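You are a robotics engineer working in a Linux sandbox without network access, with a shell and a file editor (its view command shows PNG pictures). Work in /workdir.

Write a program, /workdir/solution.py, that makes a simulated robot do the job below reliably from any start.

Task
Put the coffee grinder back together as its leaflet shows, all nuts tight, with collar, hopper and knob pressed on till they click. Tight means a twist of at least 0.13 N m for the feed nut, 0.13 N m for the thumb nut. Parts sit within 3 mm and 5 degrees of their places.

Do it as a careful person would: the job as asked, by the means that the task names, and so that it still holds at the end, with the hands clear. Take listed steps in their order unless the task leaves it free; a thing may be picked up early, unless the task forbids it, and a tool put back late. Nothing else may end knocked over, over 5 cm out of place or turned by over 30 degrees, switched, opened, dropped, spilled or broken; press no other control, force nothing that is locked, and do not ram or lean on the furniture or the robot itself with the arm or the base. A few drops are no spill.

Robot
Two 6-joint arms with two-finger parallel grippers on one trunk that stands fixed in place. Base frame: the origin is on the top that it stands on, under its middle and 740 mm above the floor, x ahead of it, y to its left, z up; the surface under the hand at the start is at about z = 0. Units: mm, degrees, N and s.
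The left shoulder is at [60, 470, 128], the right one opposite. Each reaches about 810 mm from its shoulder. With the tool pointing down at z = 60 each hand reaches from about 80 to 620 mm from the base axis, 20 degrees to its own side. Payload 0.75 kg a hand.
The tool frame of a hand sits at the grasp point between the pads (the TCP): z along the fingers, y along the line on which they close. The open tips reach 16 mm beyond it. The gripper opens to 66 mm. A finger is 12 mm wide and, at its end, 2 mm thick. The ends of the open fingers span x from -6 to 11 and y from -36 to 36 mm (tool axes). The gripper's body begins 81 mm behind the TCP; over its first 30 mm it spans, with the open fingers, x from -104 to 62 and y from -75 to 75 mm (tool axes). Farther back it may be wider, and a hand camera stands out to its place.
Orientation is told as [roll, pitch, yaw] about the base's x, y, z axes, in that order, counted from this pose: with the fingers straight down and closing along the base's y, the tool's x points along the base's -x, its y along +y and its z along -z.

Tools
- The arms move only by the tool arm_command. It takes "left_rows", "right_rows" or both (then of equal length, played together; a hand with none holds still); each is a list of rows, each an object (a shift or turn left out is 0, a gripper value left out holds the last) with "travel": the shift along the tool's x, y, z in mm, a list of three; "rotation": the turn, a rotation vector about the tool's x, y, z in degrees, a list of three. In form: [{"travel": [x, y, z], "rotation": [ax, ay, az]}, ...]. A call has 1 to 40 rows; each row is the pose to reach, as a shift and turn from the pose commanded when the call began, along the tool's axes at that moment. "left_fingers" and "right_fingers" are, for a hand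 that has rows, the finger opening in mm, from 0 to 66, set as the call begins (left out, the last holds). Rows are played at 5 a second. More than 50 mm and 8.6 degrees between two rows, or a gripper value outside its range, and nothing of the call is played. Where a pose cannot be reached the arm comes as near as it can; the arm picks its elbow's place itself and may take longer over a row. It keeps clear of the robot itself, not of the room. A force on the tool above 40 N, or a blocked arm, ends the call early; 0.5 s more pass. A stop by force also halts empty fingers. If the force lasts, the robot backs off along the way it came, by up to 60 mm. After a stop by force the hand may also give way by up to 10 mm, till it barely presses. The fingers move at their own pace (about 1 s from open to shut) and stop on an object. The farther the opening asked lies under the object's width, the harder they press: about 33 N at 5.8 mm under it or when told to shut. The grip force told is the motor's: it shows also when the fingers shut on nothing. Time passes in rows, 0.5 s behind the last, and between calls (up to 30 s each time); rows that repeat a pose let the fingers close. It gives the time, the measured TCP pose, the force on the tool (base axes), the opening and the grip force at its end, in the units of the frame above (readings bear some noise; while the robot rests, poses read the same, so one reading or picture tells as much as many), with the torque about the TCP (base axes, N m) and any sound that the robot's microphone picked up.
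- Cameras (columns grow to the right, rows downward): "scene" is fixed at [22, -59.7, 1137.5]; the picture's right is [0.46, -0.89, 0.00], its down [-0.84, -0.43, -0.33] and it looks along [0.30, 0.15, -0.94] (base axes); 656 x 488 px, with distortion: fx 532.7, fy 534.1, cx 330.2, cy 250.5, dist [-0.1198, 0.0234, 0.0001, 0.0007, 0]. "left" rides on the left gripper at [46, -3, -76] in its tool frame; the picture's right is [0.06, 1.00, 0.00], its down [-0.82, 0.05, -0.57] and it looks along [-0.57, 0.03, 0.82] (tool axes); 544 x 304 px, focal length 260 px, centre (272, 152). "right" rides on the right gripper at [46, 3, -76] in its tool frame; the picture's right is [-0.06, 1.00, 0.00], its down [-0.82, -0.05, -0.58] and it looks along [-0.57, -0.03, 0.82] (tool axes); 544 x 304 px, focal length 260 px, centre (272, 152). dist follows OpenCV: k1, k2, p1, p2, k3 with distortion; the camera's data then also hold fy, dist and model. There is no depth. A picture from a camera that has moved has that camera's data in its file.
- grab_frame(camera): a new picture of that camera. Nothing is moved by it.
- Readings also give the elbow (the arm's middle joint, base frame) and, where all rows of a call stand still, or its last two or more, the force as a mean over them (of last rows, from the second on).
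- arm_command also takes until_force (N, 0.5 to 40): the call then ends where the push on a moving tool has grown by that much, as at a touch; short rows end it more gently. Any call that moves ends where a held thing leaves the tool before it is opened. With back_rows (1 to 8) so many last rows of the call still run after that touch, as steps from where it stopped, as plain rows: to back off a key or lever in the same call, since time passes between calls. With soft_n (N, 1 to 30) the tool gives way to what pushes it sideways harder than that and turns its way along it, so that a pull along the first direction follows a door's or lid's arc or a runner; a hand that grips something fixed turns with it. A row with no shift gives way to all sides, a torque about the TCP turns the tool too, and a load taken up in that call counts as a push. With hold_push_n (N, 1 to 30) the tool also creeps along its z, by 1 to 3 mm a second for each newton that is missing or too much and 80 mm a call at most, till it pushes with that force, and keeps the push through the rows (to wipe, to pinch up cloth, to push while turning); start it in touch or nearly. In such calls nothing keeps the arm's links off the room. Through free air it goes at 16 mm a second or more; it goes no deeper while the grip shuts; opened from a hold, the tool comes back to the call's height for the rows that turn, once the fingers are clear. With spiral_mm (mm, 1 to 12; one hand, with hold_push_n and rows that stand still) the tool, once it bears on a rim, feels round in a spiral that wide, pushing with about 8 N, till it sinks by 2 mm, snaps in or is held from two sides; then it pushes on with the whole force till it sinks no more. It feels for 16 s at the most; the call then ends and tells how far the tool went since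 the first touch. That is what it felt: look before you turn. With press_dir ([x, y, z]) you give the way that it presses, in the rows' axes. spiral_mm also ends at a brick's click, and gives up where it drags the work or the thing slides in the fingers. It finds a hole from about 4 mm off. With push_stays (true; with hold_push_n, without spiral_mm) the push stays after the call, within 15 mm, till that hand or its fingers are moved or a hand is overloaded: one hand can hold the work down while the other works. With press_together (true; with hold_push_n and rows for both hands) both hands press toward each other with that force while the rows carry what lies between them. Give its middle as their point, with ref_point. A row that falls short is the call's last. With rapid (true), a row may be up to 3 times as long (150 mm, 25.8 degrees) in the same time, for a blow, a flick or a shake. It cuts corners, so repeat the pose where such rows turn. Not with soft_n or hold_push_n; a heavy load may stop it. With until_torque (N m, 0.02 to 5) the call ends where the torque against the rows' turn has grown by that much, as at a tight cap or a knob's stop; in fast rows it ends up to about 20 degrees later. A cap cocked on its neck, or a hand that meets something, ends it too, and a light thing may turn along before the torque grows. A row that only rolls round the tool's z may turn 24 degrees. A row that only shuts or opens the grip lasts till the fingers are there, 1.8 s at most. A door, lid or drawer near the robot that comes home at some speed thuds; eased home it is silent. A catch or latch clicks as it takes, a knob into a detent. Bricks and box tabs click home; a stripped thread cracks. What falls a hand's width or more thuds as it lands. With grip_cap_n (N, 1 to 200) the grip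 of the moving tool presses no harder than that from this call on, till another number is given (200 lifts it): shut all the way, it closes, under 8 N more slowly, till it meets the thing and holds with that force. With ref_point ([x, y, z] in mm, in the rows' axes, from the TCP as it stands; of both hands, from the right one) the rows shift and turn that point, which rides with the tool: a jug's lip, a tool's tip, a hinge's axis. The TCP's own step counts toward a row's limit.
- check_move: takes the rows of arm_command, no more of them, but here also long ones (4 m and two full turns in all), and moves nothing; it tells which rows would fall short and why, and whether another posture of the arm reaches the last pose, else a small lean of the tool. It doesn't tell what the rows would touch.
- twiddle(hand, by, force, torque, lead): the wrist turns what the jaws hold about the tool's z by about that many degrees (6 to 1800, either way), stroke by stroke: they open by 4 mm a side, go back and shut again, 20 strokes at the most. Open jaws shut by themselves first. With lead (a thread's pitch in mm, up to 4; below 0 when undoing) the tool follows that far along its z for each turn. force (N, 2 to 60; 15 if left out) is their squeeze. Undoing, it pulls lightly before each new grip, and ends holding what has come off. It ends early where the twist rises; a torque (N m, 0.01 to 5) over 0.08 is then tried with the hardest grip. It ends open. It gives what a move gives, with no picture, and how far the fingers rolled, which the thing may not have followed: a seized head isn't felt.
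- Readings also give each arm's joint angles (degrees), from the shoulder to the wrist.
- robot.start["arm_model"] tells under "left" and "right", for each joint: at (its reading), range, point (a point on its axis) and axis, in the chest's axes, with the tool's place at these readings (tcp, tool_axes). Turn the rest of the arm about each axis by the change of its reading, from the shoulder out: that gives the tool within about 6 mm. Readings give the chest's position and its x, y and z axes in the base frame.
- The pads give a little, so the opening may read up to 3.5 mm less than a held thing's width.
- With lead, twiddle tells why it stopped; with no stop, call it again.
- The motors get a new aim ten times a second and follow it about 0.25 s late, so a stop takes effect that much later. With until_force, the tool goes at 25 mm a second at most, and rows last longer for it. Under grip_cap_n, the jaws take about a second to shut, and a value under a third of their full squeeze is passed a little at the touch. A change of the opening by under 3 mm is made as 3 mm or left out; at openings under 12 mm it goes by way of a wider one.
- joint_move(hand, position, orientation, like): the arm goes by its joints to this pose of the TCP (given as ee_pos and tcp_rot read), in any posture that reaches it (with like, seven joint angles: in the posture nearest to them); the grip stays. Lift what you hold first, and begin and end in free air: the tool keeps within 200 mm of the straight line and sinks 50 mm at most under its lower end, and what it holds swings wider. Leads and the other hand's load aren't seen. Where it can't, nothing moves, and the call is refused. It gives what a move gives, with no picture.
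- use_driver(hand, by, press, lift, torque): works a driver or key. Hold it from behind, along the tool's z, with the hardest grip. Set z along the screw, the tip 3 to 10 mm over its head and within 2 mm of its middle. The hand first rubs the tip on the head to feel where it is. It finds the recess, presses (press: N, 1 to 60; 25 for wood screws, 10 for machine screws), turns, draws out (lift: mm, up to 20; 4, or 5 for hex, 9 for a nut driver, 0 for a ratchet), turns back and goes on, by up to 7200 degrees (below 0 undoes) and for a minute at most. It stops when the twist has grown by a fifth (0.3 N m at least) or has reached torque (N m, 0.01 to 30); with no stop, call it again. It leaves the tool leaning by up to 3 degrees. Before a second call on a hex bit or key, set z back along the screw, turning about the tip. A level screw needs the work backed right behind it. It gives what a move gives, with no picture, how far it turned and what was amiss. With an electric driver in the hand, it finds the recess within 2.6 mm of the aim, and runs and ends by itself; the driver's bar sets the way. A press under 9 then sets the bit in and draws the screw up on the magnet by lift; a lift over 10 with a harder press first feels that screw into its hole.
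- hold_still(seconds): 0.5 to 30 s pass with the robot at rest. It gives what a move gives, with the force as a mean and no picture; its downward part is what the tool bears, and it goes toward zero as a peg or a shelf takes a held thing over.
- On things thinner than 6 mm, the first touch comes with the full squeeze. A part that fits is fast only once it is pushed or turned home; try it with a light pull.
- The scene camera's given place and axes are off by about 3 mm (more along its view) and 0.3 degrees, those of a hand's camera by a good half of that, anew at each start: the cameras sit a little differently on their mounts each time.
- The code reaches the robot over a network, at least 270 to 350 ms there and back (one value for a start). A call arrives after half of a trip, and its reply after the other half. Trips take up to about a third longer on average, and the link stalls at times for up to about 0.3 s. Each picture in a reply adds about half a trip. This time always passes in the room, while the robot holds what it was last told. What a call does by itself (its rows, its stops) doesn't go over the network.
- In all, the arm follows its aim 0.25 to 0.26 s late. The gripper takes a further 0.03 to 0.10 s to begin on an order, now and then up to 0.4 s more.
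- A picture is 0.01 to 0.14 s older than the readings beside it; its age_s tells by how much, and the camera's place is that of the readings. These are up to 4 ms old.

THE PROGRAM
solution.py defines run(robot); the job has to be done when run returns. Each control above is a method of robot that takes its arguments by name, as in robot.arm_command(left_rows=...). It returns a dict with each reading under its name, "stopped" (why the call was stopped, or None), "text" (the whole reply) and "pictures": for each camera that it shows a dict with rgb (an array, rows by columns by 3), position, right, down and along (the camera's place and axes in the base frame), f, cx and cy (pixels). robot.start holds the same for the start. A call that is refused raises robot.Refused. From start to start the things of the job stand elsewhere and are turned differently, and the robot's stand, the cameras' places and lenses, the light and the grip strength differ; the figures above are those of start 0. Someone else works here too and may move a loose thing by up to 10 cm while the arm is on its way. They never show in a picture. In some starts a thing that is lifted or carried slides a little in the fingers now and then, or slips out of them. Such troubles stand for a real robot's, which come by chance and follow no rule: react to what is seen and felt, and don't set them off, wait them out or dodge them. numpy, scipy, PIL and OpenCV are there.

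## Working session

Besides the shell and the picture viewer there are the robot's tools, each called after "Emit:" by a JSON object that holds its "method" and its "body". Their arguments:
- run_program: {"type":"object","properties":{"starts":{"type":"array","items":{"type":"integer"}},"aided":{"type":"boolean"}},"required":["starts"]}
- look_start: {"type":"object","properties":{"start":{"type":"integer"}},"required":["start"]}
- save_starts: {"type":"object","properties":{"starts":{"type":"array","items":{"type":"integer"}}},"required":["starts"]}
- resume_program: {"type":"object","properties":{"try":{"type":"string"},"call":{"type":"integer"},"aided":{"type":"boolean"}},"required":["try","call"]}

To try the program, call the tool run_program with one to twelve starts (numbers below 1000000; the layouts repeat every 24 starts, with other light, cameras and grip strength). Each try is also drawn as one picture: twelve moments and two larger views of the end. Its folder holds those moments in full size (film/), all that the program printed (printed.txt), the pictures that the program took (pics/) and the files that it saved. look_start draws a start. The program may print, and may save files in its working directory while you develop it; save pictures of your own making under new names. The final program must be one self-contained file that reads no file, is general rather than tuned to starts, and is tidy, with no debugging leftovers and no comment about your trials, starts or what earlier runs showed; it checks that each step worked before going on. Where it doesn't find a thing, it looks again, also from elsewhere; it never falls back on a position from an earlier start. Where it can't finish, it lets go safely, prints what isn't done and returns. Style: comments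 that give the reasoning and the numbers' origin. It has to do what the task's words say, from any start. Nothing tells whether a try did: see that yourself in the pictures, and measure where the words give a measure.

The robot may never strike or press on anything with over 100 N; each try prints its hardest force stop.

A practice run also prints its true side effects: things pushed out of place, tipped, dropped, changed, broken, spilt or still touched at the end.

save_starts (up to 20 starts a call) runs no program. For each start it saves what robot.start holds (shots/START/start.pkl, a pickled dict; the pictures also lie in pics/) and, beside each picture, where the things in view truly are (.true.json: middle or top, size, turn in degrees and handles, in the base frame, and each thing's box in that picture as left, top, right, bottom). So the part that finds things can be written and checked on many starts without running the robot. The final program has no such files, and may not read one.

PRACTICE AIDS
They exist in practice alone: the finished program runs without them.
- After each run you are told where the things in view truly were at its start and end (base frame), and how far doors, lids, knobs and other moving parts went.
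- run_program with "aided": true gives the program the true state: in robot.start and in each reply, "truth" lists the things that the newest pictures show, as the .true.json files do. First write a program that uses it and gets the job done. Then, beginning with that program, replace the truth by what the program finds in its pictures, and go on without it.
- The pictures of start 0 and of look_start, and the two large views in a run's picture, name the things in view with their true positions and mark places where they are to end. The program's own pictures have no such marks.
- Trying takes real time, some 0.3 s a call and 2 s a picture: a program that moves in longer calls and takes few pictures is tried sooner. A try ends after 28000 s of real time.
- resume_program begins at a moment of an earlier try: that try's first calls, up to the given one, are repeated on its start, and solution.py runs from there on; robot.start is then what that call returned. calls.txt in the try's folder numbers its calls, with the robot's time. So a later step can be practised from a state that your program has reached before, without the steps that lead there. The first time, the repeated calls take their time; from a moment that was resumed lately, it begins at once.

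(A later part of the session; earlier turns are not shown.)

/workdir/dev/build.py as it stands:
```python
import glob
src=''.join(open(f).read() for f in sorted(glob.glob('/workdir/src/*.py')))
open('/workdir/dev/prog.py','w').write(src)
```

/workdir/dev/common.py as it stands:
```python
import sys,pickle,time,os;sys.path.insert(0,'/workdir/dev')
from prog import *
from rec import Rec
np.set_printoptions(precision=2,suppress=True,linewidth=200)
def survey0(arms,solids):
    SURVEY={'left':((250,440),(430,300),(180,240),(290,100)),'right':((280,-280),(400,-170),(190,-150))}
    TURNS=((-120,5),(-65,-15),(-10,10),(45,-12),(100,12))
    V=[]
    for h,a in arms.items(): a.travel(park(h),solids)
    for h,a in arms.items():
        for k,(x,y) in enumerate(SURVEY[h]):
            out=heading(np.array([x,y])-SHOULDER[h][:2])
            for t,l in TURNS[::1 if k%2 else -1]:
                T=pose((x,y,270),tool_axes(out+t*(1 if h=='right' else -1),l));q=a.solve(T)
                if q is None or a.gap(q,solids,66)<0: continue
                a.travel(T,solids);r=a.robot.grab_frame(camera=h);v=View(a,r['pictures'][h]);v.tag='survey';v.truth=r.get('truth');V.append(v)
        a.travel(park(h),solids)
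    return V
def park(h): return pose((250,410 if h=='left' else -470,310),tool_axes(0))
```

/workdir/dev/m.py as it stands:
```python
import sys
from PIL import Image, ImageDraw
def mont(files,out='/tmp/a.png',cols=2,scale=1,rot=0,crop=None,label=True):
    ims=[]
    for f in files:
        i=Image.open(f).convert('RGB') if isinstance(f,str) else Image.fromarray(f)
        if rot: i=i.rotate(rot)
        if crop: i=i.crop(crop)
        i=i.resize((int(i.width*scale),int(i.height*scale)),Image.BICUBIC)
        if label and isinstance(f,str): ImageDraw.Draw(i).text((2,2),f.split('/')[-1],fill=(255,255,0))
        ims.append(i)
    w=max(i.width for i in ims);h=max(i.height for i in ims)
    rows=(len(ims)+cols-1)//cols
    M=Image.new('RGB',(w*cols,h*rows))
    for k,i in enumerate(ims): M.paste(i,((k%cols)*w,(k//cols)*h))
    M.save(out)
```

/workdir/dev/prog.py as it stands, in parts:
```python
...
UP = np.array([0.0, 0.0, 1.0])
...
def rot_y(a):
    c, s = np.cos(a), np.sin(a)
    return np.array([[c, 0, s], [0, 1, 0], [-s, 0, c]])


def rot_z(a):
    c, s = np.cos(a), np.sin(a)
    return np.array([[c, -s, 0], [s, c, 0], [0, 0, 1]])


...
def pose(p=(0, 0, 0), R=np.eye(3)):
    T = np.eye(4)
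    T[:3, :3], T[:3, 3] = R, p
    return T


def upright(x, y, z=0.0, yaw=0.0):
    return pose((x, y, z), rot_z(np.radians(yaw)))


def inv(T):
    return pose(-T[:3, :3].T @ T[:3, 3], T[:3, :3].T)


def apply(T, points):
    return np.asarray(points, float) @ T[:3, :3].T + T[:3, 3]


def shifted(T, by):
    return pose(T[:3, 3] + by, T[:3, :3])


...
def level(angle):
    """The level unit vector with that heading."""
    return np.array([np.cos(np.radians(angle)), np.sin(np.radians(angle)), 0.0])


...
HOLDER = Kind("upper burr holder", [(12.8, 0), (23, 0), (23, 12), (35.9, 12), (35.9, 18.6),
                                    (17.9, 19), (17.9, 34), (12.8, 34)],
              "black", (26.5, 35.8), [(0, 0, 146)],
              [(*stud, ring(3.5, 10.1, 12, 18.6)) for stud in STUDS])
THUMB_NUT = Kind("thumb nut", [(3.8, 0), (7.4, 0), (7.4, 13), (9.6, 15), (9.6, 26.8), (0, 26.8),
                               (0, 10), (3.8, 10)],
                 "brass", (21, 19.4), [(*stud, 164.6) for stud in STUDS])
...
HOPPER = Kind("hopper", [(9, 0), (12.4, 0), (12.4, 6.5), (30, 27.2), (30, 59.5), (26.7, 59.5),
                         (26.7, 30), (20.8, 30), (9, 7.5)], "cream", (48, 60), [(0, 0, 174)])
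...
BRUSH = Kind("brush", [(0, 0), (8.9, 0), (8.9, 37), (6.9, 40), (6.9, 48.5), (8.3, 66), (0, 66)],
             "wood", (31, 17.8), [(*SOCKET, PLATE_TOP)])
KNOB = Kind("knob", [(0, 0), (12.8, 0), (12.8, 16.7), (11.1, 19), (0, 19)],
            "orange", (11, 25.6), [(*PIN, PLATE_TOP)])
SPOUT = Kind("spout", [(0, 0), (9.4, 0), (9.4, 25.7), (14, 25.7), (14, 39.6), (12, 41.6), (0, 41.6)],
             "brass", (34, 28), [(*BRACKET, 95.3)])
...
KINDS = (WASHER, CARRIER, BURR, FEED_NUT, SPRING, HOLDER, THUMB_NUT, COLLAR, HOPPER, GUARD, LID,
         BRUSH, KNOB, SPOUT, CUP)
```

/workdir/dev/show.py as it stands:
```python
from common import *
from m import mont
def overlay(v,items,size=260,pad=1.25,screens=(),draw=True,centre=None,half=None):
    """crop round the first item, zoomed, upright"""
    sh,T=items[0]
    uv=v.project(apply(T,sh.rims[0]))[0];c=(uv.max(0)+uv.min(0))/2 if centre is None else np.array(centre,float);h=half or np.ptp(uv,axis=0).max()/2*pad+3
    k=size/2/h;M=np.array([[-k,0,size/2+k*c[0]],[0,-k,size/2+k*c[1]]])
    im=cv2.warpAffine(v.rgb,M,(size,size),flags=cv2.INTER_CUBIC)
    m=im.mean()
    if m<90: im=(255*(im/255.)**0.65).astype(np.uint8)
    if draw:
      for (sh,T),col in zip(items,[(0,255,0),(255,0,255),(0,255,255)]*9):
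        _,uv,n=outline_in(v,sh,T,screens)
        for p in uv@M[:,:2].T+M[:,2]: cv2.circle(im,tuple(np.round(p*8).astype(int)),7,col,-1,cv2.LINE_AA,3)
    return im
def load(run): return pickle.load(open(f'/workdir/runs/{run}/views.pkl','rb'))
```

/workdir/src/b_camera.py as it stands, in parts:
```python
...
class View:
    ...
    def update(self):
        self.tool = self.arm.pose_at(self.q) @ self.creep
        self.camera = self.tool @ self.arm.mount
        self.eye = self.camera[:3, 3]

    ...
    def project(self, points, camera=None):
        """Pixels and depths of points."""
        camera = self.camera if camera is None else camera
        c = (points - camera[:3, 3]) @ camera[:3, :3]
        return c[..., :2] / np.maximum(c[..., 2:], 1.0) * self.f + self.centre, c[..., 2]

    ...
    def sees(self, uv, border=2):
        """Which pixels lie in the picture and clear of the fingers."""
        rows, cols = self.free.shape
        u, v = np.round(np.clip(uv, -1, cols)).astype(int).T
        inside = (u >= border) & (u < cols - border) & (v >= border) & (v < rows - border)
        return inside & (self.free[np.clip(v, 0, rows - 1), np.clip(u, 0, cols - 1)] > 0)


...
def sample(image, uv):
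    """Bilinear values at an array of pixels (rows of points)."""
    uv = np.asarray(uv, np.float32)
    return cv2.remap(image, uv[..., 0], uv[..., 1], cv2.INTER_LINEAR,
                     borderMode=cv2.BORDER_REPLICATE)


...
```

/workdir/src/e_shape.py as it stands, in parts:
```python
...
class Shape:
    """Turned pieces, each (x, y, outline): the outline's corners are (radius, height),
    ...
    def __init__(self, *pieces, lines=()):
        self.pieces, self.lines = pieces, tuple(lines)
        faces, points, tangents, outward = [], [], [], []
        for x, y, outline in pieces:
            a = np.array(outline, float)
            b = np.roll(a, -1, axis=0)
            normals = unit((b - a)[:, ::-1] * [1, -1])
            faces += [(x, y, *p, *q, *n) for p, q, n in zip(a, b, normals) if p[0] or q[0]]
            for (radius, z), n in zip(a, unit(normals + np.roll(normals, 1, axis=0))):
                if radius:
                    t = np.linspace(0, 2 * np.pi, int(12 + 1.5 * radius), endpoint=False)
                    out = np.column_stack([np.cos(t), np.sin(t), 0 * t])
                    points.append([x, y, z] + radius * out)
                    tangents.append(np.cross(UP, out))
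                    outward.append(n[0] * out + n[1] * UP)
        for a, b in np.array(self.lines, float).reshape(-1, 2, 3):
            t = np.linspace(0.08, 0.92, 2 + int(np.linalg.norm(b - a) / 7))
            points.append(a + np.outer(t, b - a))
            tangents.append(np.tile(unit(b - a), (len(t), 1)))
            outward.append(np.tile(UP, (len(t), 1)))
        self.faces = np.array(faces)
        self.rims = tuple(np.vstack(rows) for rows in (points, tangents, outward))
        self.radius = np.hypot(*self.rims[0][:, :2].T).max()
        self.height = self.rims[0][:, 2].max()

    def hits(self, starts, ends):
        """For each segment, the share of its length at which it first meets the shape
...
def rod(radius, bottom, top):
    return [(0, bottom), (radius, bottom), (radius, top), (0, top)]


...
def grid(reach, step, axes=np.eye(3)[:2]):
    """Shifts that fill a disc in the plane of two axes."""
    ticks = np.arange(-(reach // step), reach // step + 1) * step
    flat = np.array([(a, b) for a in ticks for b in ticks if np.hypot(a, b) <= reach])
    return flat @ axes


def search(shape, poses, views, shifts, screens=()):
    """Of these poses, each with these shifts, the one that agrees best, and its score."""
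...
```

View /tmp/a.png

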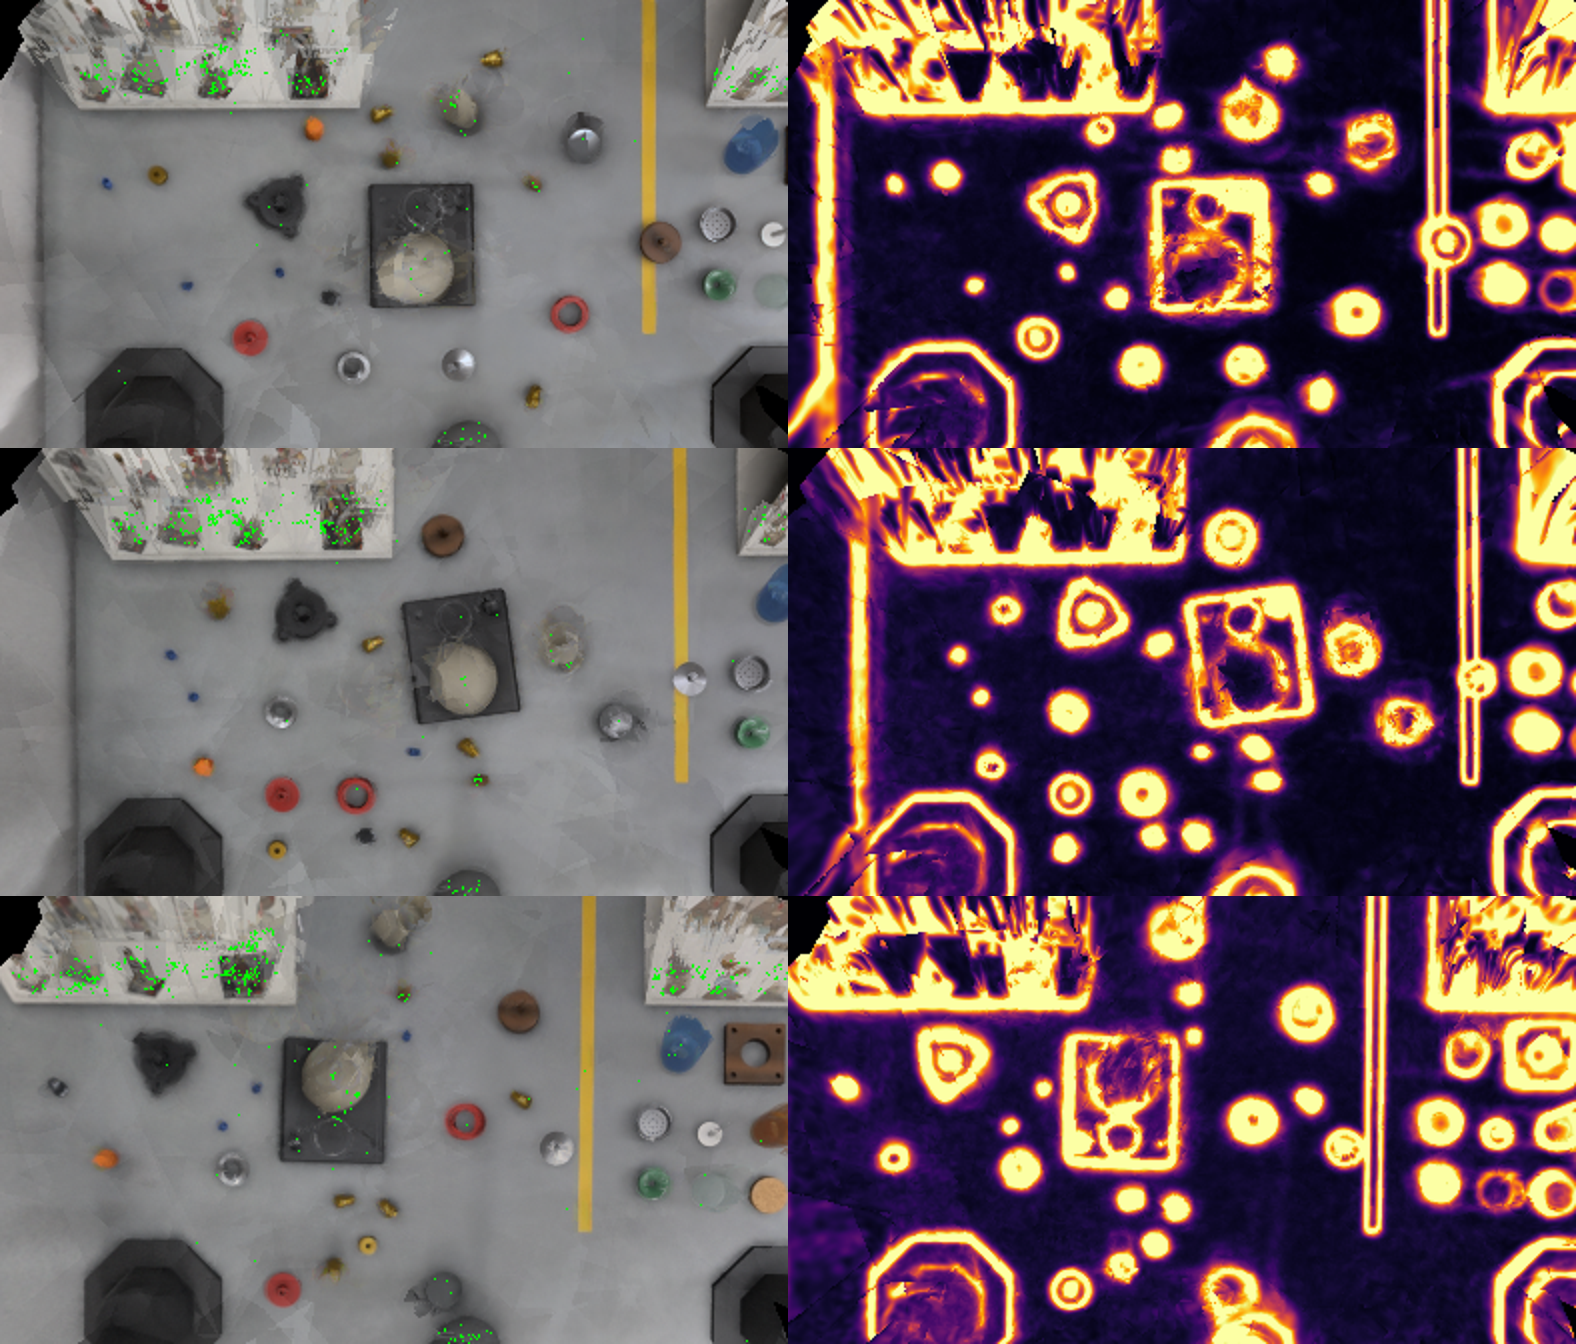

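```bash
cd /workdir; cat > src/g_find.py <<'E'

# ------------------------------------------------------------ finding things


class Thing:
    def __init__(self, kind, T):
        self.kind, self.pose = kind, T

    @property
    def middle(self):
        return apply(self.pose, [0, 0, self.kind.shape.height / 2])

    def cylinders(self):
        """Upright cylinders round it."""
        shape = self.kind.shape
        if self.pose[2, 2] > 0.95:
            return [(*apply(self.pose, [x, y, 0])[:2], max(r for r, _ in outline),
                     *(self.pose[2, 3] + np.sort([z for _, z in outline])[[0, -1]]))
                    for x, y, outline in shape.pieces]
        points = apply(self.pose, shape.rims[0])
        return [(*self.middle[:2], np.hypot(*(points - self.middle)[:, :2].T).max(),
                 points[:, 2].min(), points[:, 2].max())]


def resting(kind, where, tilt=0, yaw=0.0):
    """The pose of a part on the table with its middle over a point, its axis tilted by
    that much from upright toward the yaw."""
    T = pose(R=rot_z(np.radians(yaw)) @ rot_y(np.radians(tilt)))
    middle = apply(T, [0, 0, kind.shape.height / 2])
    return shifted(T, [where[0] - middle[0], where[1] - middle[1],
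                       -apply(T, kind.shape.rims[0])[:, 2].min()])


class TableMap:
    """The table seen from above, fused from many pictures: what sticks up or shines in one
    is outvoted by the others. It holds colours (over the table's own) and edge density."""

    CELL = 3.0

    def __init__(self, views, base=None):
        self.xs, self.ys = np.arange(-30, 700, self.CELL), np.arange(-480, 780, self.CELL)
        cells = np.stack(np.meshgrid(self.xs, self.ys, [6.0], indexing="ij"), -1)[:, :, 0]
        self.cells = cells
        layers = np.full((len(views), *cells.shape[:2], 4), np.nan, np.float32)
        for layer, view in zip(layers, views):
            uv, depth = view.project(cells)
            seen = (view.sees(uv.reshape(-1, 2), 4).reshape(depth.shape) & (depth > 50)
                    & (np.linalg.norm(cells - view.eye, axis=2) < 580))
            if seen.sum() > 50:
                colour = sample(view.smooth, uv)[seen]
                view.white = np.median(colour, 0)
                busy = cv2.GaussianBlur(np.linalg.norm(view.grain, axis=2), (0, 0), 2.5)
                layer[seen] = np.column_stack([colour / view.white, sample(busy, uv)[seen]])
        layers.sort(axis=0)
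        self.count = np.isfinite(layers[..., 0]).sum(0)

        def quantile(share):
            rank = (self.count * share).astype(int)[None, :, :, None]
            return np.nan_to_num(np.take_along_axis(layers, rank, 0)[0])

        self.colour, self.busy = quantile(0.5)[..., :3], quantile(0.3)[..., 3]

    def disc(self, radius):
        size = 2 * int(radius / self.CELL) + 1
        return cv2.getStructuringElement(cv2.MORPH_ELLIPSE, (size, size))

    def taken(self):
        """Cells with something on them: edges, and the small holes among these."""
        mask = (self.busy > 0.17).astype(np.uint8)
        _, labels, stats, _ = cv2.connectedComponentsWithStats(1 - mask, connectivity=4)
        return mask | (stats[labels, cv2.CC_STAT_AREA] * self.CELL ** 2 < 3000)

    def blobs(self):
        """Middles and radii of the round lumps in what is taken."""
        depth = cv2.GaussianBlur(cv2.distanceTransform(self.taken(), cv2.DIST_L2, 5), (0, 0), 1)
        peaks = np.argwhere((depth >= cv2.dilate(depth, self.disc(9))) & (depth > 1.2))
        found = []
        for i, j in sorted(peaks, key=lambda p: -depth[tuple(p)]):
            if all(np.linalg.norm(self.cells[i, j] - other) > 14 for other, _ in found):
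                found.append((self.cells[i, j], (depth[i, j] + 0.5) * self.CELL))
        return found


def best_views(views, point, radius, screens, count):
    """The nearest pictures that show the place round a point."""
    ball = point + radius * np.vstack([np.eye(3)[:2], -np.eye(3)[:2], UP])
    ranked = []
    for view in views:
        uv, depth = view.project(ball)
        shows = view.sees(uv) & (depth > 40)
        for shape, T in screens:
            if shows.any():
                shows &= np.isinf(shape.hits(apply(inv(T), view.eye), apply(inv(T), ball)))
        if shows.sum() >= 3:
            ranked.append((np.linalg.norm(view.eye - point) / shows.sum(), view))
    return [view for _, view in sorted(ranked, key=lambda r: r[0])[:count]]


def tint(shape, T, views):
    """A posed shape's redness, blueness and brightness, as logarithms over the table's."""
    colours = [np.ones((1, 3))]
    for view in views:
        uv, _ = view.project(apply(T, shape.body))
        uv = uv[view.sees(uv)]
        if len(uv):
            colours.append(sample(view.smooth, uv[None])[0] / view.white)
    r, g, b = np.log(np.vstack(colours) + 0.05).T
    return np.median([r - g, b - g, (r + g + b) / 3], axis=1)
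E
python - <<'E'
p='/workdir/src/e_shape.py';s=open(p).read()
s=s.replace('''        self.radius = np.hypot(''','''        # Points inside the body, a little behind the middle of each face.
        self.body = np.array([[x, y, (z0 + z1) / 2 - nz] + ((r0 + r1) / 2 - nr) * level(a)
                              for x, y, r0, z0, r1, z1, nr, nz in faces
                              for a in np.arange(0, 360, 6000 / (1 + (r0 + r1) * np.hypot(
                                  r1 - r0, z1 - z0)) + 15)])
        self.radius = np.hypot(''')
open(p,'w').write(s)
E
python dev/build.py; cd dev; cat > t_det.py <<'E'
from show import *
NAMES={'bean hopper':HOPPER,'speed knob':KNOB,'grounds spout':SPOUT,'cleaning brush':BRUSH};NAMES.update({k.name:k for k in KINDS})
def poses(kind,p):
    if kind is THUMB_NUT: return [resting(kind,p,90,a) for a in range(0,360,24)]
    return [resting(kind,p,0,a) for a in (range(0,120,12) if kind is HOLDER else [0])]
if __name__=='__main__':
  R=[]
  for s in map(int,sys.argv[1:]):
    arms,V,P,TR=pickle.load(open(f'/tmp/sv{s}.pkl','rb'));t=time.time();M=TableMap(V);Bl=M.blobs();t1=time.time()-t
    b=[o for o in TR if 'base' in o['name']][0];T=upright(*b['centre'][:2],0,b['yaw']-90)@pose((-34,0,0));scr=[(Shape((0,0,rod(54,0,145))),T)]
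    Bl=[(p,r) for p,r in Bl if p[1]>-420 and p[1]<660 and not(p[0]>515 and p[1]>260) and r<60 and np.linalg.norm(p[:2]-b['centre'][:2])>85 and p[0]>40]
    for p,r in Bl:
        d=[np.linalg.norm(p[:2]-o['centre'][:2]) for o in TR];o=TR[np.argmin(d)];true=NAMES.get(o['name']) if min(d)<22 else None
        W=best_views(V,p+5*UP,r*.7,scr,6);row={}
        if not W: continue
        for k in KINDS:
            Tk,sc=search(k.shape,poses(k,p),W,grid(12,1.5 if k.shape.radius<20 else 2));row[k.name]=(sc,*tint(k.shape,Tk,W),np.linalg.norm(Tk[:2,3]-p[:2]))
        R.append((s,p,r,true and true.name,row))
    print(s,len(Bl),t1,time.time()-t,'missed',[o['name'] for o in TR if min(np.linalg.norm(p[:2]-o['centre'][:2]) for p,r in Bl)>22][1:])
  pickle.dump(R,open(f'/tmp/det{sys.argv[1]}.pkl','wb'))
E
export OMP_NUM_THREADS=1 OPENBLAS_NUM_THREADS=1; python t_det.py 0 1 2 3 & python t_det.py 6 7 9 12; wait; cat > t_det2.py <<'E'
from show import *
R=pickle.load(open('/tmp/det0.pkl','rb'))+pickle.load(open('/tmp/det6.pkl','rb'))
for k in KINDS:
    A=np.array([(*row[k.name],r) for s,p,r,t,row in R if t==k.name]);print(k.name[:12].ljust(12),len(A),'min',A.min(0),'max',A.max(0))
    lo,hi=A[:,1:4].min(0)-[.1,.12,.25],A[:,1:4].max(0)+[.1,.12,.25]
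    F=sorted([(round(row[k.name][0],2),t or f'{s}:{p[0]:.0f},{p[1]:.0f}') for s,p,r,t,row in R if t!=k.name and (np.array(row[k.name][1:4])>lo).all() and (np.array(row[k.name][1:4])<hi).all()])[::-1]
    print('      rivals',[(float(a),b) for a,b in F[:5]])
E
python t_det2.py
```

```text
6 69 1.1438188552856445 23.26674485206604 missed ['bean hopper']
7 68 1.1628530025482178 25.04780673980713 missed []
9 75 1.2282726764678955 30.925841093063354 missed []
12 69 1.318577766418457 29.683894872665405 missed []
0 77 1.274474859237671 29.2610502243042 missed []
1 75 1.1415622234344482 27.700607299804688 missed []
2 86 1.2159769535064697 36.14999842643738 missed ['dosing cup']
3 79 1.3021738529205322 33.396031856536865 missed []
thrust washe 8 min [ 0.69  0.13 -0.94 -0.68  0.   20.73] max [ 0.8   0.26 -0.58 -0.03  3.   23.06]
      rivals [(0.38, 'thumb nut'), (0.37, 'thumb nut'), (0.37, 'thumb nut'), (0.36, 'thumb nut'), (0.36, 'thumb nut')]
burr carrier 8 min [ 0.69  0.66 -0.11 -0.59  0.   30.89] max [ 0.79  1.04 -0.03 -0.21  4.47 33.62]
      rivals []
lower burr   8 min [ 0.42 -0.01  0.01 -0.25  0.   30.99] max [ 0.61  0.01  0.02 -0.04  4.47 33.21]
      rivals [(0.64, '12:342,-276'), (0.59, '7:342,-375'), (0.58, '2:342,-372'), (0.58, '1:351,-369'), (0.53, '0:345,-369')]
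feed nut     8 min [ 0.45 -0.02  0.02 -0.84  0.   18.54] max [ 0.68 -0.    0.04 -0.56  4.74 20.93]
      rivals [(0.35, 'lower burr'), (0.34, 'upper burr holder'), (0.31, 'upper burr holder'), (0.3, 'grind collar'), (0.29, 'lower burr')]
die spring   24 min [ 0.28 -0.28  0.32 -0.76  0.   12.81] max [ 0.69 -0.17  0.45 -0.34  6.   16.11]
      rivals [(0.11, '0:450,-414')]
upper burr h 8 min [ 0.42 -0.    0.02 -1.07  2.   48.21] max [ 0.62  0.01  0.03 -0.69  8.49 53.43]
      rivals [(0.2, '6:102,-417'), (0.17, '1:111,-396'), (0.17, '12:84,-417'), (0.16, '6:117,-369'), (0.16, '0:114,-369')]
thumb nut    24 min [ 0.21  0.05 -0.82 -0.67 10.73 20.66] max [ 0.44  0.23 -0.08 -0.11 18.99 26.82]
      rivals [(0.36, 'feed nut'), (0.36, '1:108,573'), (0.34, '7:114,567'), (0.33, '12:117,570'), (0.32, 'thrust washer')]
grind collar 6 min [ 0.86  0.75 -0.07 -0.52  0.   37.72] max [ 0.9   0.89 -0.04 -0.37  4.47 39.33]
      rivals [(0.89, '0:213,-150'), (0.87, '7:57,153'), (0.56, 'burr carrier'), (0.53, 'burr carrier'), (0.51, 'burr carrier')]
hopper       3 min [ 0.69  0.05 -0.11 -0.17  4.   38.77] max [ 0.85  0.06 -0.1   0.   10.   46.33]
      rivals [(0.82, '2:336,-177'), (0.76, '0:510,12'), (0.71, '7:537,-114'), (0.68, '1:96,-126'), (0.51, '6:417,-342')]
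bean guard   8 min [ 0.52 -0.    0.   -0.15  2.   30.06] max [ 0.73  0.02  0.04  0.27  4.47 31.54]
      rivals [(0.58, 'grind collar'), (0.58, '12:342,-276'), (0.55, '0:213,-150'), (0.52, 'grind collar'), (0.52, '2:342,-372')]
hopper lid   8 min [ 0.71  0.22 -0.25 -0.61  0.   39.6 ] max [ 0.8   0.29 -0.13 -0.35  6.   43.79]
      rivals [(-0.06, '12:642,-183')]
brush        8 min [ 0.55  0.12 -0.28 -0.75  0.   18.74] max [ 0.7   0.2  -0.08 -0.55 12.   32.04]
      rivals [(0.28, '9:537,189'), (0.26, '3:540,174'), (0.24, '2:540,225'), (0.24, '0:537,237'), (0.23, '1:546,240')]
knob         1 min [ 0.8   0.6  -0.69 -0.33  4.74 26.01] max [ 0.8   0.6  -0.69 -0.33  4.74 26.01]
      rivals [(0.85, '6:411,360'), (0.84, '3:258,282'), (0.84, '0:486,234'), (0.81, '7:510,93')]
spout        8 min [ 0.69  0.21 -0.94 -0.63  2.12 21.9 ] max [ 0.79  0.25 -0.63 -0.32  7.5  25.11]
      rivals [(0.16, '12:672,-183'), (0.16, '12:657,-183'), (0.1, '0:663,-273'), (0.09, '0:639,-273'), (0.08, '12:642,-183')]
dosing cup   7 min [ 0.73 -0.01  0.01 -0.43  2.   37.43] max [ 0.79  0.    0.03 -0.27 10.2  46.25]
      rivals [(0.72, '1:96,-126'), (0.7, '0:510,12'), (0.69, '2:336,-177'), (0.68, 'hopper'), (0.65, 'hopper')]
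```

```bash
cd /workdir; ls; ls src dev runs; wc -l src/*.py; cat src/a_head.py src/b_camera.py
```

```text
dev
lst.py
mont.py
pics
runs
shots
solution.py
src
start0
dev:
__pycache__
build.py
calib.py
common.py
cons.py
cover.py
dims.py
dims2.py
dims3.py
dims4.py
ex.py
finger.py
fit1.py
fit2.py
fit3.py
fit4.py
fit5.py
fit6.py
fit7.py
geo.py
kin.py
m.py
plot.py
prep.py
prog.py
rec.py
show.py
t_cal.py
t_det.py
t_det2.py

runs:
002_start1
003_start0
004_start0
005_start0
005_start24
005_start48
006_start3
007_start3
008_start1
009_start3
010_start4
010_start5
011_start5
012_start5
013_start5
014_start5
015_start0
015_start1
015_start12
015_start2
015_start3
015_start6
015_start7
015_start9

src:
a_head.py
b_camera.py
c_room.py
d_arm.py
e_shape.py
f_parts.py
g_find.py
  149 src/a_head.py
  202 src/b_camera.py
   55 src/c_room.py
  229 src/d_arm.py
  196 src/e_shape.py
   67 src/f_parts.py
  108 src/g_find.py
 1006 total
"""Put the coffee grinder back together, step by step as its leaflet shows.

Units are mm, degrees and newtons; joint angles alone are in radians. A pose is
a 4 x 4 matrix in the base frame.
"""
import functools
import itertools

import cv2
import numpy as np
from scipy.optimize import least_squares
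from scipy.spatial.transform import Rotation


class Failed(Exception):
    """A step can't be done; the text says why."""


# ------------------------------------------------------------------ geometry

UP = np.array([0.0, 0.0, 1.0])
TOOL_DOWN = np.diag([-1.0, 1.0, -1.0])  # the tool's axes at roll = pitch = yaw = 0


def unit(v):
    return v / (np.linalg.norm(v, axis=-1, keepdims=True) + 1e-12)


def rot_y(a):
    c, s = np.cos(a), np.sin(a)
    return np.array([[c, 0, s], [0, 1, 0], [-s, 0, c]])


def rot_z(a):
    c, s = np.cos(a), np.sin(a)
    return np.array([[c, -s, 0], [s, c, 0], [0, 0, 1]])


def turn(vector):
    """The rotation matrix of a rotation vector in degrees."""
    return cv2.Rodrigues(np.radians(np.asarray(vector, float)))[0]


def turn_of(R):
    """The rotation vector of a matrix, in degrees."""
    return Rotation.from_matrix(R).as_rotvec(degrees=True)


def pose(p=(0, 0, 0), R=np.eye(3)):
    T = np.eye(4)
    T[:3, :3], T[:3, 3] = R, p
    return T


def upright(x, y, z=0.0, yaw=0.0):
    return pose((x, y, z), rot_z(np.radians(yaw)))


def inv(T):
    return pose(-T[:3, :3].T @ T[:3, 3], T[:3, :3].T)


def apply(T, points):
    return np.asarray(points, float) @ T[:3, :3].T + T[:3, 3]


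def shifted(T, by):
    return pose(T[:3, 3] + by, T[:3, :3])


def heading(v):
    return np.degrees(np.arctan2(v[1], v[0]))


def level(angle):
    """The level unit vector with that heading."""
    return np.array([np.cos(np.radians(angle)), np.sin(np.radians(angle)), 0.0])


def wrap(angle, period=360.0):
    return (angle + period / 2) % period - period / 2


def angle_between(a, b):
    return np.degrees(np.arccos(np.clip(unit(a) @ unit(b), -1, 1)))


def tool_axes(yaw, lean=0.0):
    """Fingers down, closing level; lean > 0 swings the tips ahead, toward the yaw, and
    the camera, which rides behind them, down."""
    return rot_z(np.radians(yaw)) @ rot_y(np.radians(-lean)) @ TOOL_DOWN


# ---------------------------------------------------------------- kinematics
# Link lengths are those of robot.start["arm_model"] with all joints turned to zero.

SHOULDER = {"left": np.array([60.0, 470.0, 128.0]), "right": np.array([60.0, -470.0, 128.0])}
UPPER_ARM = np.array([59.55, 0.0, 300.0])
FOREARM = 300.0
HAND = 199.7  # wrist to TCP


def joints_of(side, angles):
    """Six angles from the seven told: the third is a dummy, and the left arm is mirrored."""
    q = np.radians(np.array(angles, float)[[0, 1, 3, 4, 5, 6]])
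    if side == "left":
        q[[0, 3, 5]] *= -1
    return q


def links(side, q):
    """Elbow, wrist, tool pose and the six joint axes."""
    R1 = rot_z(q[0])
    R2 = R1 @ rot_y(q[1])
    R3 = R2 @ rot_y(q[2])
    R4 = R3 @ rot_z(q[3])
    R6 = R4 @ rot_y(q[4]) @ rot_z(q[5])
    elbow = SHOULDER[side] + R2 @ UPPER_ARM
    wrist = elbow + FOREARM * R3[:, 2]
    axes = np.array([UP, R1[:, 1], R1[:, 1], R3[:, 2], R4[:, 1], R6[:, 2]])
    return elbow, wrist, pose(wrist + HAND * R6[:, 2], R6), axes


def forward(side, q):
    return links(side, q)[2]


def jacobian(side, q, point):
    """Shift (mm) of a point that rides with the tool, and turn (degrees), per joint."""
    elbow, wrist, _, axes = links(side, q)
    pivots = np.array([SHOULDER[side], SHOULDER[side], elbow, wrist, wrist, wrist])
    return np.vstack([np.cross(axes, point - pivots).T, np.degrees(axes.T)])


def inverse(side, T):
    """The joint angles with the elbow up and the wrist bent down, or None out of reach."""
    w = T[:3, 3] - HAND * T[:3, 2] - SHOULDER[side]
    upper, kink = np.linalg.norm(UPPER_ARM), np.arctan2(UPPER_ARM[0], UPPER_ARM[2])
    c = (w @ w - upper ** 2 - FOREARM ** 2) / (2 * upper * FOREARM)
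    if abs(c) > 1:
        return None
    bend = np.arccos(c)
    waist = np.arctan2(w[1], w[0])
    shoulder = (np.arctan2(np.hypot(w[0], w[1]), w[2]) - kink
                - np.arctan2(FOREARM * np.sin(bend), upper + FOREARM * c))
    M = (rot_z(waist) @ rot_y(shoulder + bend + kink)).T @ T[:3, :3]
    return np.array([waist, shoulder, bend + kink, np.arctan2(M[1, 2], M[0, 2]),
                     np.arccos(np.clip(M[2, 2], -1, 1)), np.arctan2(M[2, 1], -M[2, 0])])


# ------------------------------------------------------------------- cameras

# The corners of one finger in the tool frame, y counted from its pad, triangulated from
# hand pictures at several openings: the tip's two corners, points farther back on the
# two long edges, and the bulge on the camera's side.
TIP_NEAR, TIP_FAR = np.array([8.75, 0.07, 17.1]), np.array([-1.35, -0.13, 16.0])
BACK_NEAR, BACK_FAR = np.array([15.1, 18.5, -18.9]), np.array([-23.6, 6.1, -43.9])
FINGER_HULLS = (
    np.array([TIP_NEAR, TIP_FAR, BACK_FAR, (24, 18, -41), (26, 6, -46), (-26, 20, -46)]),
    np.array([(24, 18, -41), (27.4, 24, -46), (26.4, 6, -46), (30, 23, -57), (28, 6, -60),
              (20, 26, -69), (20, 6, -69), BACK_FAR]))


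def finger_points(points, width, side):
    """Points of one finger (side is -1 or 1) in the tool frame at an opening."""
    return (points + [0, width / 2, 0]) * [1, side, 1]


class View:
    """A hand camera's picture. Its poses follow the arm's calibration as that improves."""

    def __init__(self, arm, picture):
        self.arm = arm
        self.rgb = np.asarray(picture["rgb"])
        self.f = picture["f"]
        # Array indices count pixel middles, the told centre counts pixel corners.
        self.centre = np.array([picture["cx"], picture["cy"]]) - 0.5
        self.q, self.width = arm.q.copy(), arm.width
        # The arm may have crept a little since its last reading.
        self.creep = inv(forward(arm.side, self.q)) @ camera_pose(picture) @ inv(arm.told_mount)
        self.update()
        self.free = self.finger_mask()

    def update(self):
        self.tool = self.arm.pose_at(self.q) @ self.creep
        self.camera = self.tool @ self.arm.mount
        self.eye = self.camera[:3, 3]

    def smooth(self):
        return cv2.GaussianBlur(self.rgb.astype(np.float32), (0, 0), 0.6)

    def grain(self):
        """Each pixel's edge direction, with its angle doubled, as long as the edge is clear."""
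        gx, gy = (cv2.Sobel(self.smooth, -1, *d, scale=1 / 8) for d in ((1, 0), (0, 1)))
        xx, yy, xy = (cv2.GaussianBlur((a * b).sum(2), (0, 0), 0.7)
                      for a, b in ((gx, gx), (gy, gy), (gx, gy)))
        floor = (3 + 0.025 * self.smooth.mean(2)) ** 2
        return np.dstack([xx - yy, 2 * xy]) * (self.free / (xx + yy + floor))[..., None]

    def project(self, points, camera=None):
        """Pixels and depths of points."""
        camera = self.camera if camera is None else camera
        c = (points - camera[:3, 3]) @ camera[:3, :3]
        return c[..., :2] / np.maximum(c[..., 2:], 1.0) * self.f + self.centre, c[..., 2]

    def rays(self, pixels):
        """Directions in the camera's own axes."""
        n = (np.asarray(pixels, float) - self.centre) / self.f
        return unit(np.concatenate([n, np.ones_like(n[..., :1])], -1))

    def finger_mask(self):
        """1 where no finger is in the way, with 3 px to spare."""
        mask = np.ones(self.rgb.shape[:2], np.uint8)
        for side, hull in itertools.product((-1, 1), FINGER_HULLS):
            uv, _ = self.project(finger_points(hull, self.width, side), self.arm.mount)
            cv2.fillConvexPoly(mask, cv2.convexHull(np.round(uv).astype(np.int32)), 0)
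        return cv2.erode(mask, np.ones((7, 7), np.uint8))

    def sees(self, uv, border=2):
        """Which pixels lie in the picture and clear of the fingers."""
        rows, cols = self.free.shape
        u, v = np.round(np.clip(uv, -1, cols)).astype(int).T
        inside = (u >= border) & (u < cols - border) & (v >= border) & (v < rows - border)
        return inside & (self.free[np.clip(v, 0, rows - 1), np.clip(u, 0, cols - 1)] > 0)


def camera_pose(picture):
    u, _, vt = np.linalg.svd(np.array([picture[k] for k in ("right", "down", "along")], float).T)
    return pose(picture["position"], u @ vt)


def sample(image, uv):
    """Bilinear values at an array of pixels (rows of points)."""
    uv = np.asarray(uv, np.float32)
    return cv2.remap(image, uv[..., 0], uv[..., 1], cv2.INTER_LINEAR,
                     borderMode=cv2.BORDER_REPLICATE)


# --------------------------------------------------------------- calibration
# The fingertips truly lie up to 6 degrees from where they are read. The error is steady,
# so it can be found from what the pictures share. An arm's errors, each with the spread
# that is to be expected: six joint offsets (degrees); the camera's shift from where the
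# fingers put it (mm) and its turn; the shift and the tilt of the arm's own stand.
ERROR_SPREAD = np.array([1.0] * 3 + [3.0] * 3 + [0.4] * 3 + [0.2] * 3 + [2.0] * 3 + [0.4] * 2)


def seat_camera(arm, views):
    """Find where the camera sits on its gripper from the fingers' outline.

    The fingers are alike in every picture and the background is not, so the mean
    picture shows their edges alone.
    """
    grey = cv2.GaussianBlur(np.mean([v.rgb.mean(2) for v in views], 0).astype(np.float32),
                            (0, 0), 0.7)
    view = views[0]
    edges = ((TIP_NEAR, BACK_NEAR, np.linspace(0.08, 0.8, 14)),
             (TIP_NEAR, TIP_FAR, np.linspace(0.2, 0.8, 5)),
             (TIP_FAR, BACK_FAR, np.linspace(0.05, 0.85, 16)))
    points = np.vstack([finger_points(a + np.outer(t, b - a), view.width, side)
                        for side in (-1, 1) for a, b, t in edges])
    along = np.vstack([np.tile((b - a) * [1, side, 1], (len(t), 1))
                       for side in (-1, 1) for a, b, t in edges])

    def pixels(shift, nudge=0.0):
        return view.project(points + nudge * along, shifted(arm.told_mount, shift))[0]

    shift = np.zeros(3)
    for reach in (20, 10, 5, 3):
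        uv = pixels(shift)
        normal = unit((pixels(shift, 0.01) - uv)[:, ::-1] * [-1, 1])
        steps = np.arange(-reach, reach + 0.01, 0.25)
        slope = np.abs(np.gradient(sample(grey, uv[:, None] + normal[:, None] * steps[:, None]),
                                   axis=1))
        found = uv + normal * steps[slope.argmax(1), None]
        shift = least_squares(lambda s: ((pixels(s) - found) * normal).sum(1), shift,
                              loss="cauchy", f_scale=reach / 8).x
    arm.camera_seat = shifted(arm.told_mount, shift)
    arm.set_errors(arm.errors)
    for view in views:
        view.free = view.finger_mask()


def set_all_errors(arms, views, errors):
    for arm, own in zip(arms, errors.reshape(len(arms), -1)):
        arm.set_errors(own.copy())
    for view in views:
        view.update()


def matched_rays(views):
    """For features found in two pictures: the pictures' numbers and the two rays."""
    sift = cv2.SIFT_create(500, contrastThreshold=0.015)
    found = []
    for view in views:
        keys, codes = sift.detectAndCompute(cv2.cvtColor(view.rgb, cv2.COLOR_RGB2GRAY),
                                            cv2.erode(view.free, np.ones((9, 9), np.uint8)))
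        if len(keys) < 2:
            found.append(None)
            continue
        # SIFT's doubled picture puts its points a quarter pixel too far.
        found.append((view.rays(np.array([k.pt for k in keys]) - 0.25), unit(np.sqrt(codes))))
    first, second, rays_a, rays_b = [], [], [], []
    for i, j in itertools.combinations([k for k, f in enumerate(found) if f], 2):
        gap = np.sqrt(np.maximum(2 - 2 * found[i][1] @ found[j][1].T, 0))
        best, two = gap.argmin(1), np.partition(gap, 1, axis=1)
        # Lowe's ratio test, both ways; 40 a pair keep the busy leaflets from ruling.
        good = np.flatnonzero((two[:, 0] < 0.8 * two[:, 1])
                              & (gap.argmin(0)[best] == np.arange(len(best))))
        good = good[np.argsort(two[good, 0] / two[good, 1])[:40]]
        first += [i] * len(good)
        second += [j] * len(good)
        rays_a += list(found[i][0][good])
        rays_b += list(found[j][0][best[good]])
    return np.array(first), np.array(second), np.array(rays_a), np.array(rays_b)


def calibrate(arms, views):
    """Set the arms' errors so that the rays of matched features meet.

    Returns the points where they meet.
    """
    first, second, rays_a, rays_b = matched_rays(views)
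    spread = np.tile(ERROR_SPREAD, len(arms))

    def meet(x):
        set_all_errors(arms, views, x)
        cameras = np.array([view.camera for view in views])
        a = np.einsum("nij,nj->ni", cameras[first, :3, :3], rays_a)
        b = np.einsum("nij,nj->ni", cameras[second, :3, :3], rays_b)
        baseline = cameras[second, :3, 3] - cameras[first, :3, 3]
        # Each ray's angle to the plane through the baseline and the other ray, in pixels.
        across_a, across_b = np.cross(baseline, a), np.cross(baseline, b)
        miss = (across_a * b).sum(1) / np.sqrt((across_a ** 2 + across_b ** 2).sum(1) + 1)
        normal = np.cross(a, b)
        depth = (across_b * normal).sum(1) / ((normal ** 2).sum(1) + 1e-9)
        return miss * views[0].f, cameras[first, :3, 3] + a * depth[:, None], depth

    x = np.zeros(len(spread))
    # The tolerance narrows from what 6 degrees make to the features' own scatter.
    for tolerance in (20, 12, 8, 5, 3, 2, 1.4, 1, 0.7, 0.5, 0.5, 0.5):
        miss, points, depth = meet(x)
        weight = (depth > 60) * (points[:, 2] > -30 - 5 * tolerance) / (
            1 + (miss / tolerance) ** 2) ** 2 / tolerance ** 2
        J = np.array([(meet(x + 1e-3 * e)[0] - miss) / 1e-3 for e in np.eye(len(x))]).T
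        x -= np.linalg.solve(J.T @ (J * weight[:, None]) + np.diag(spread ** -2),
                             J.T @ (weight * miss) + x / spread ** 2)
    miss, points, depth = meet(x)
    good = (np.abs(miss) < 1) & (depth > 60)
    return points[good]
```

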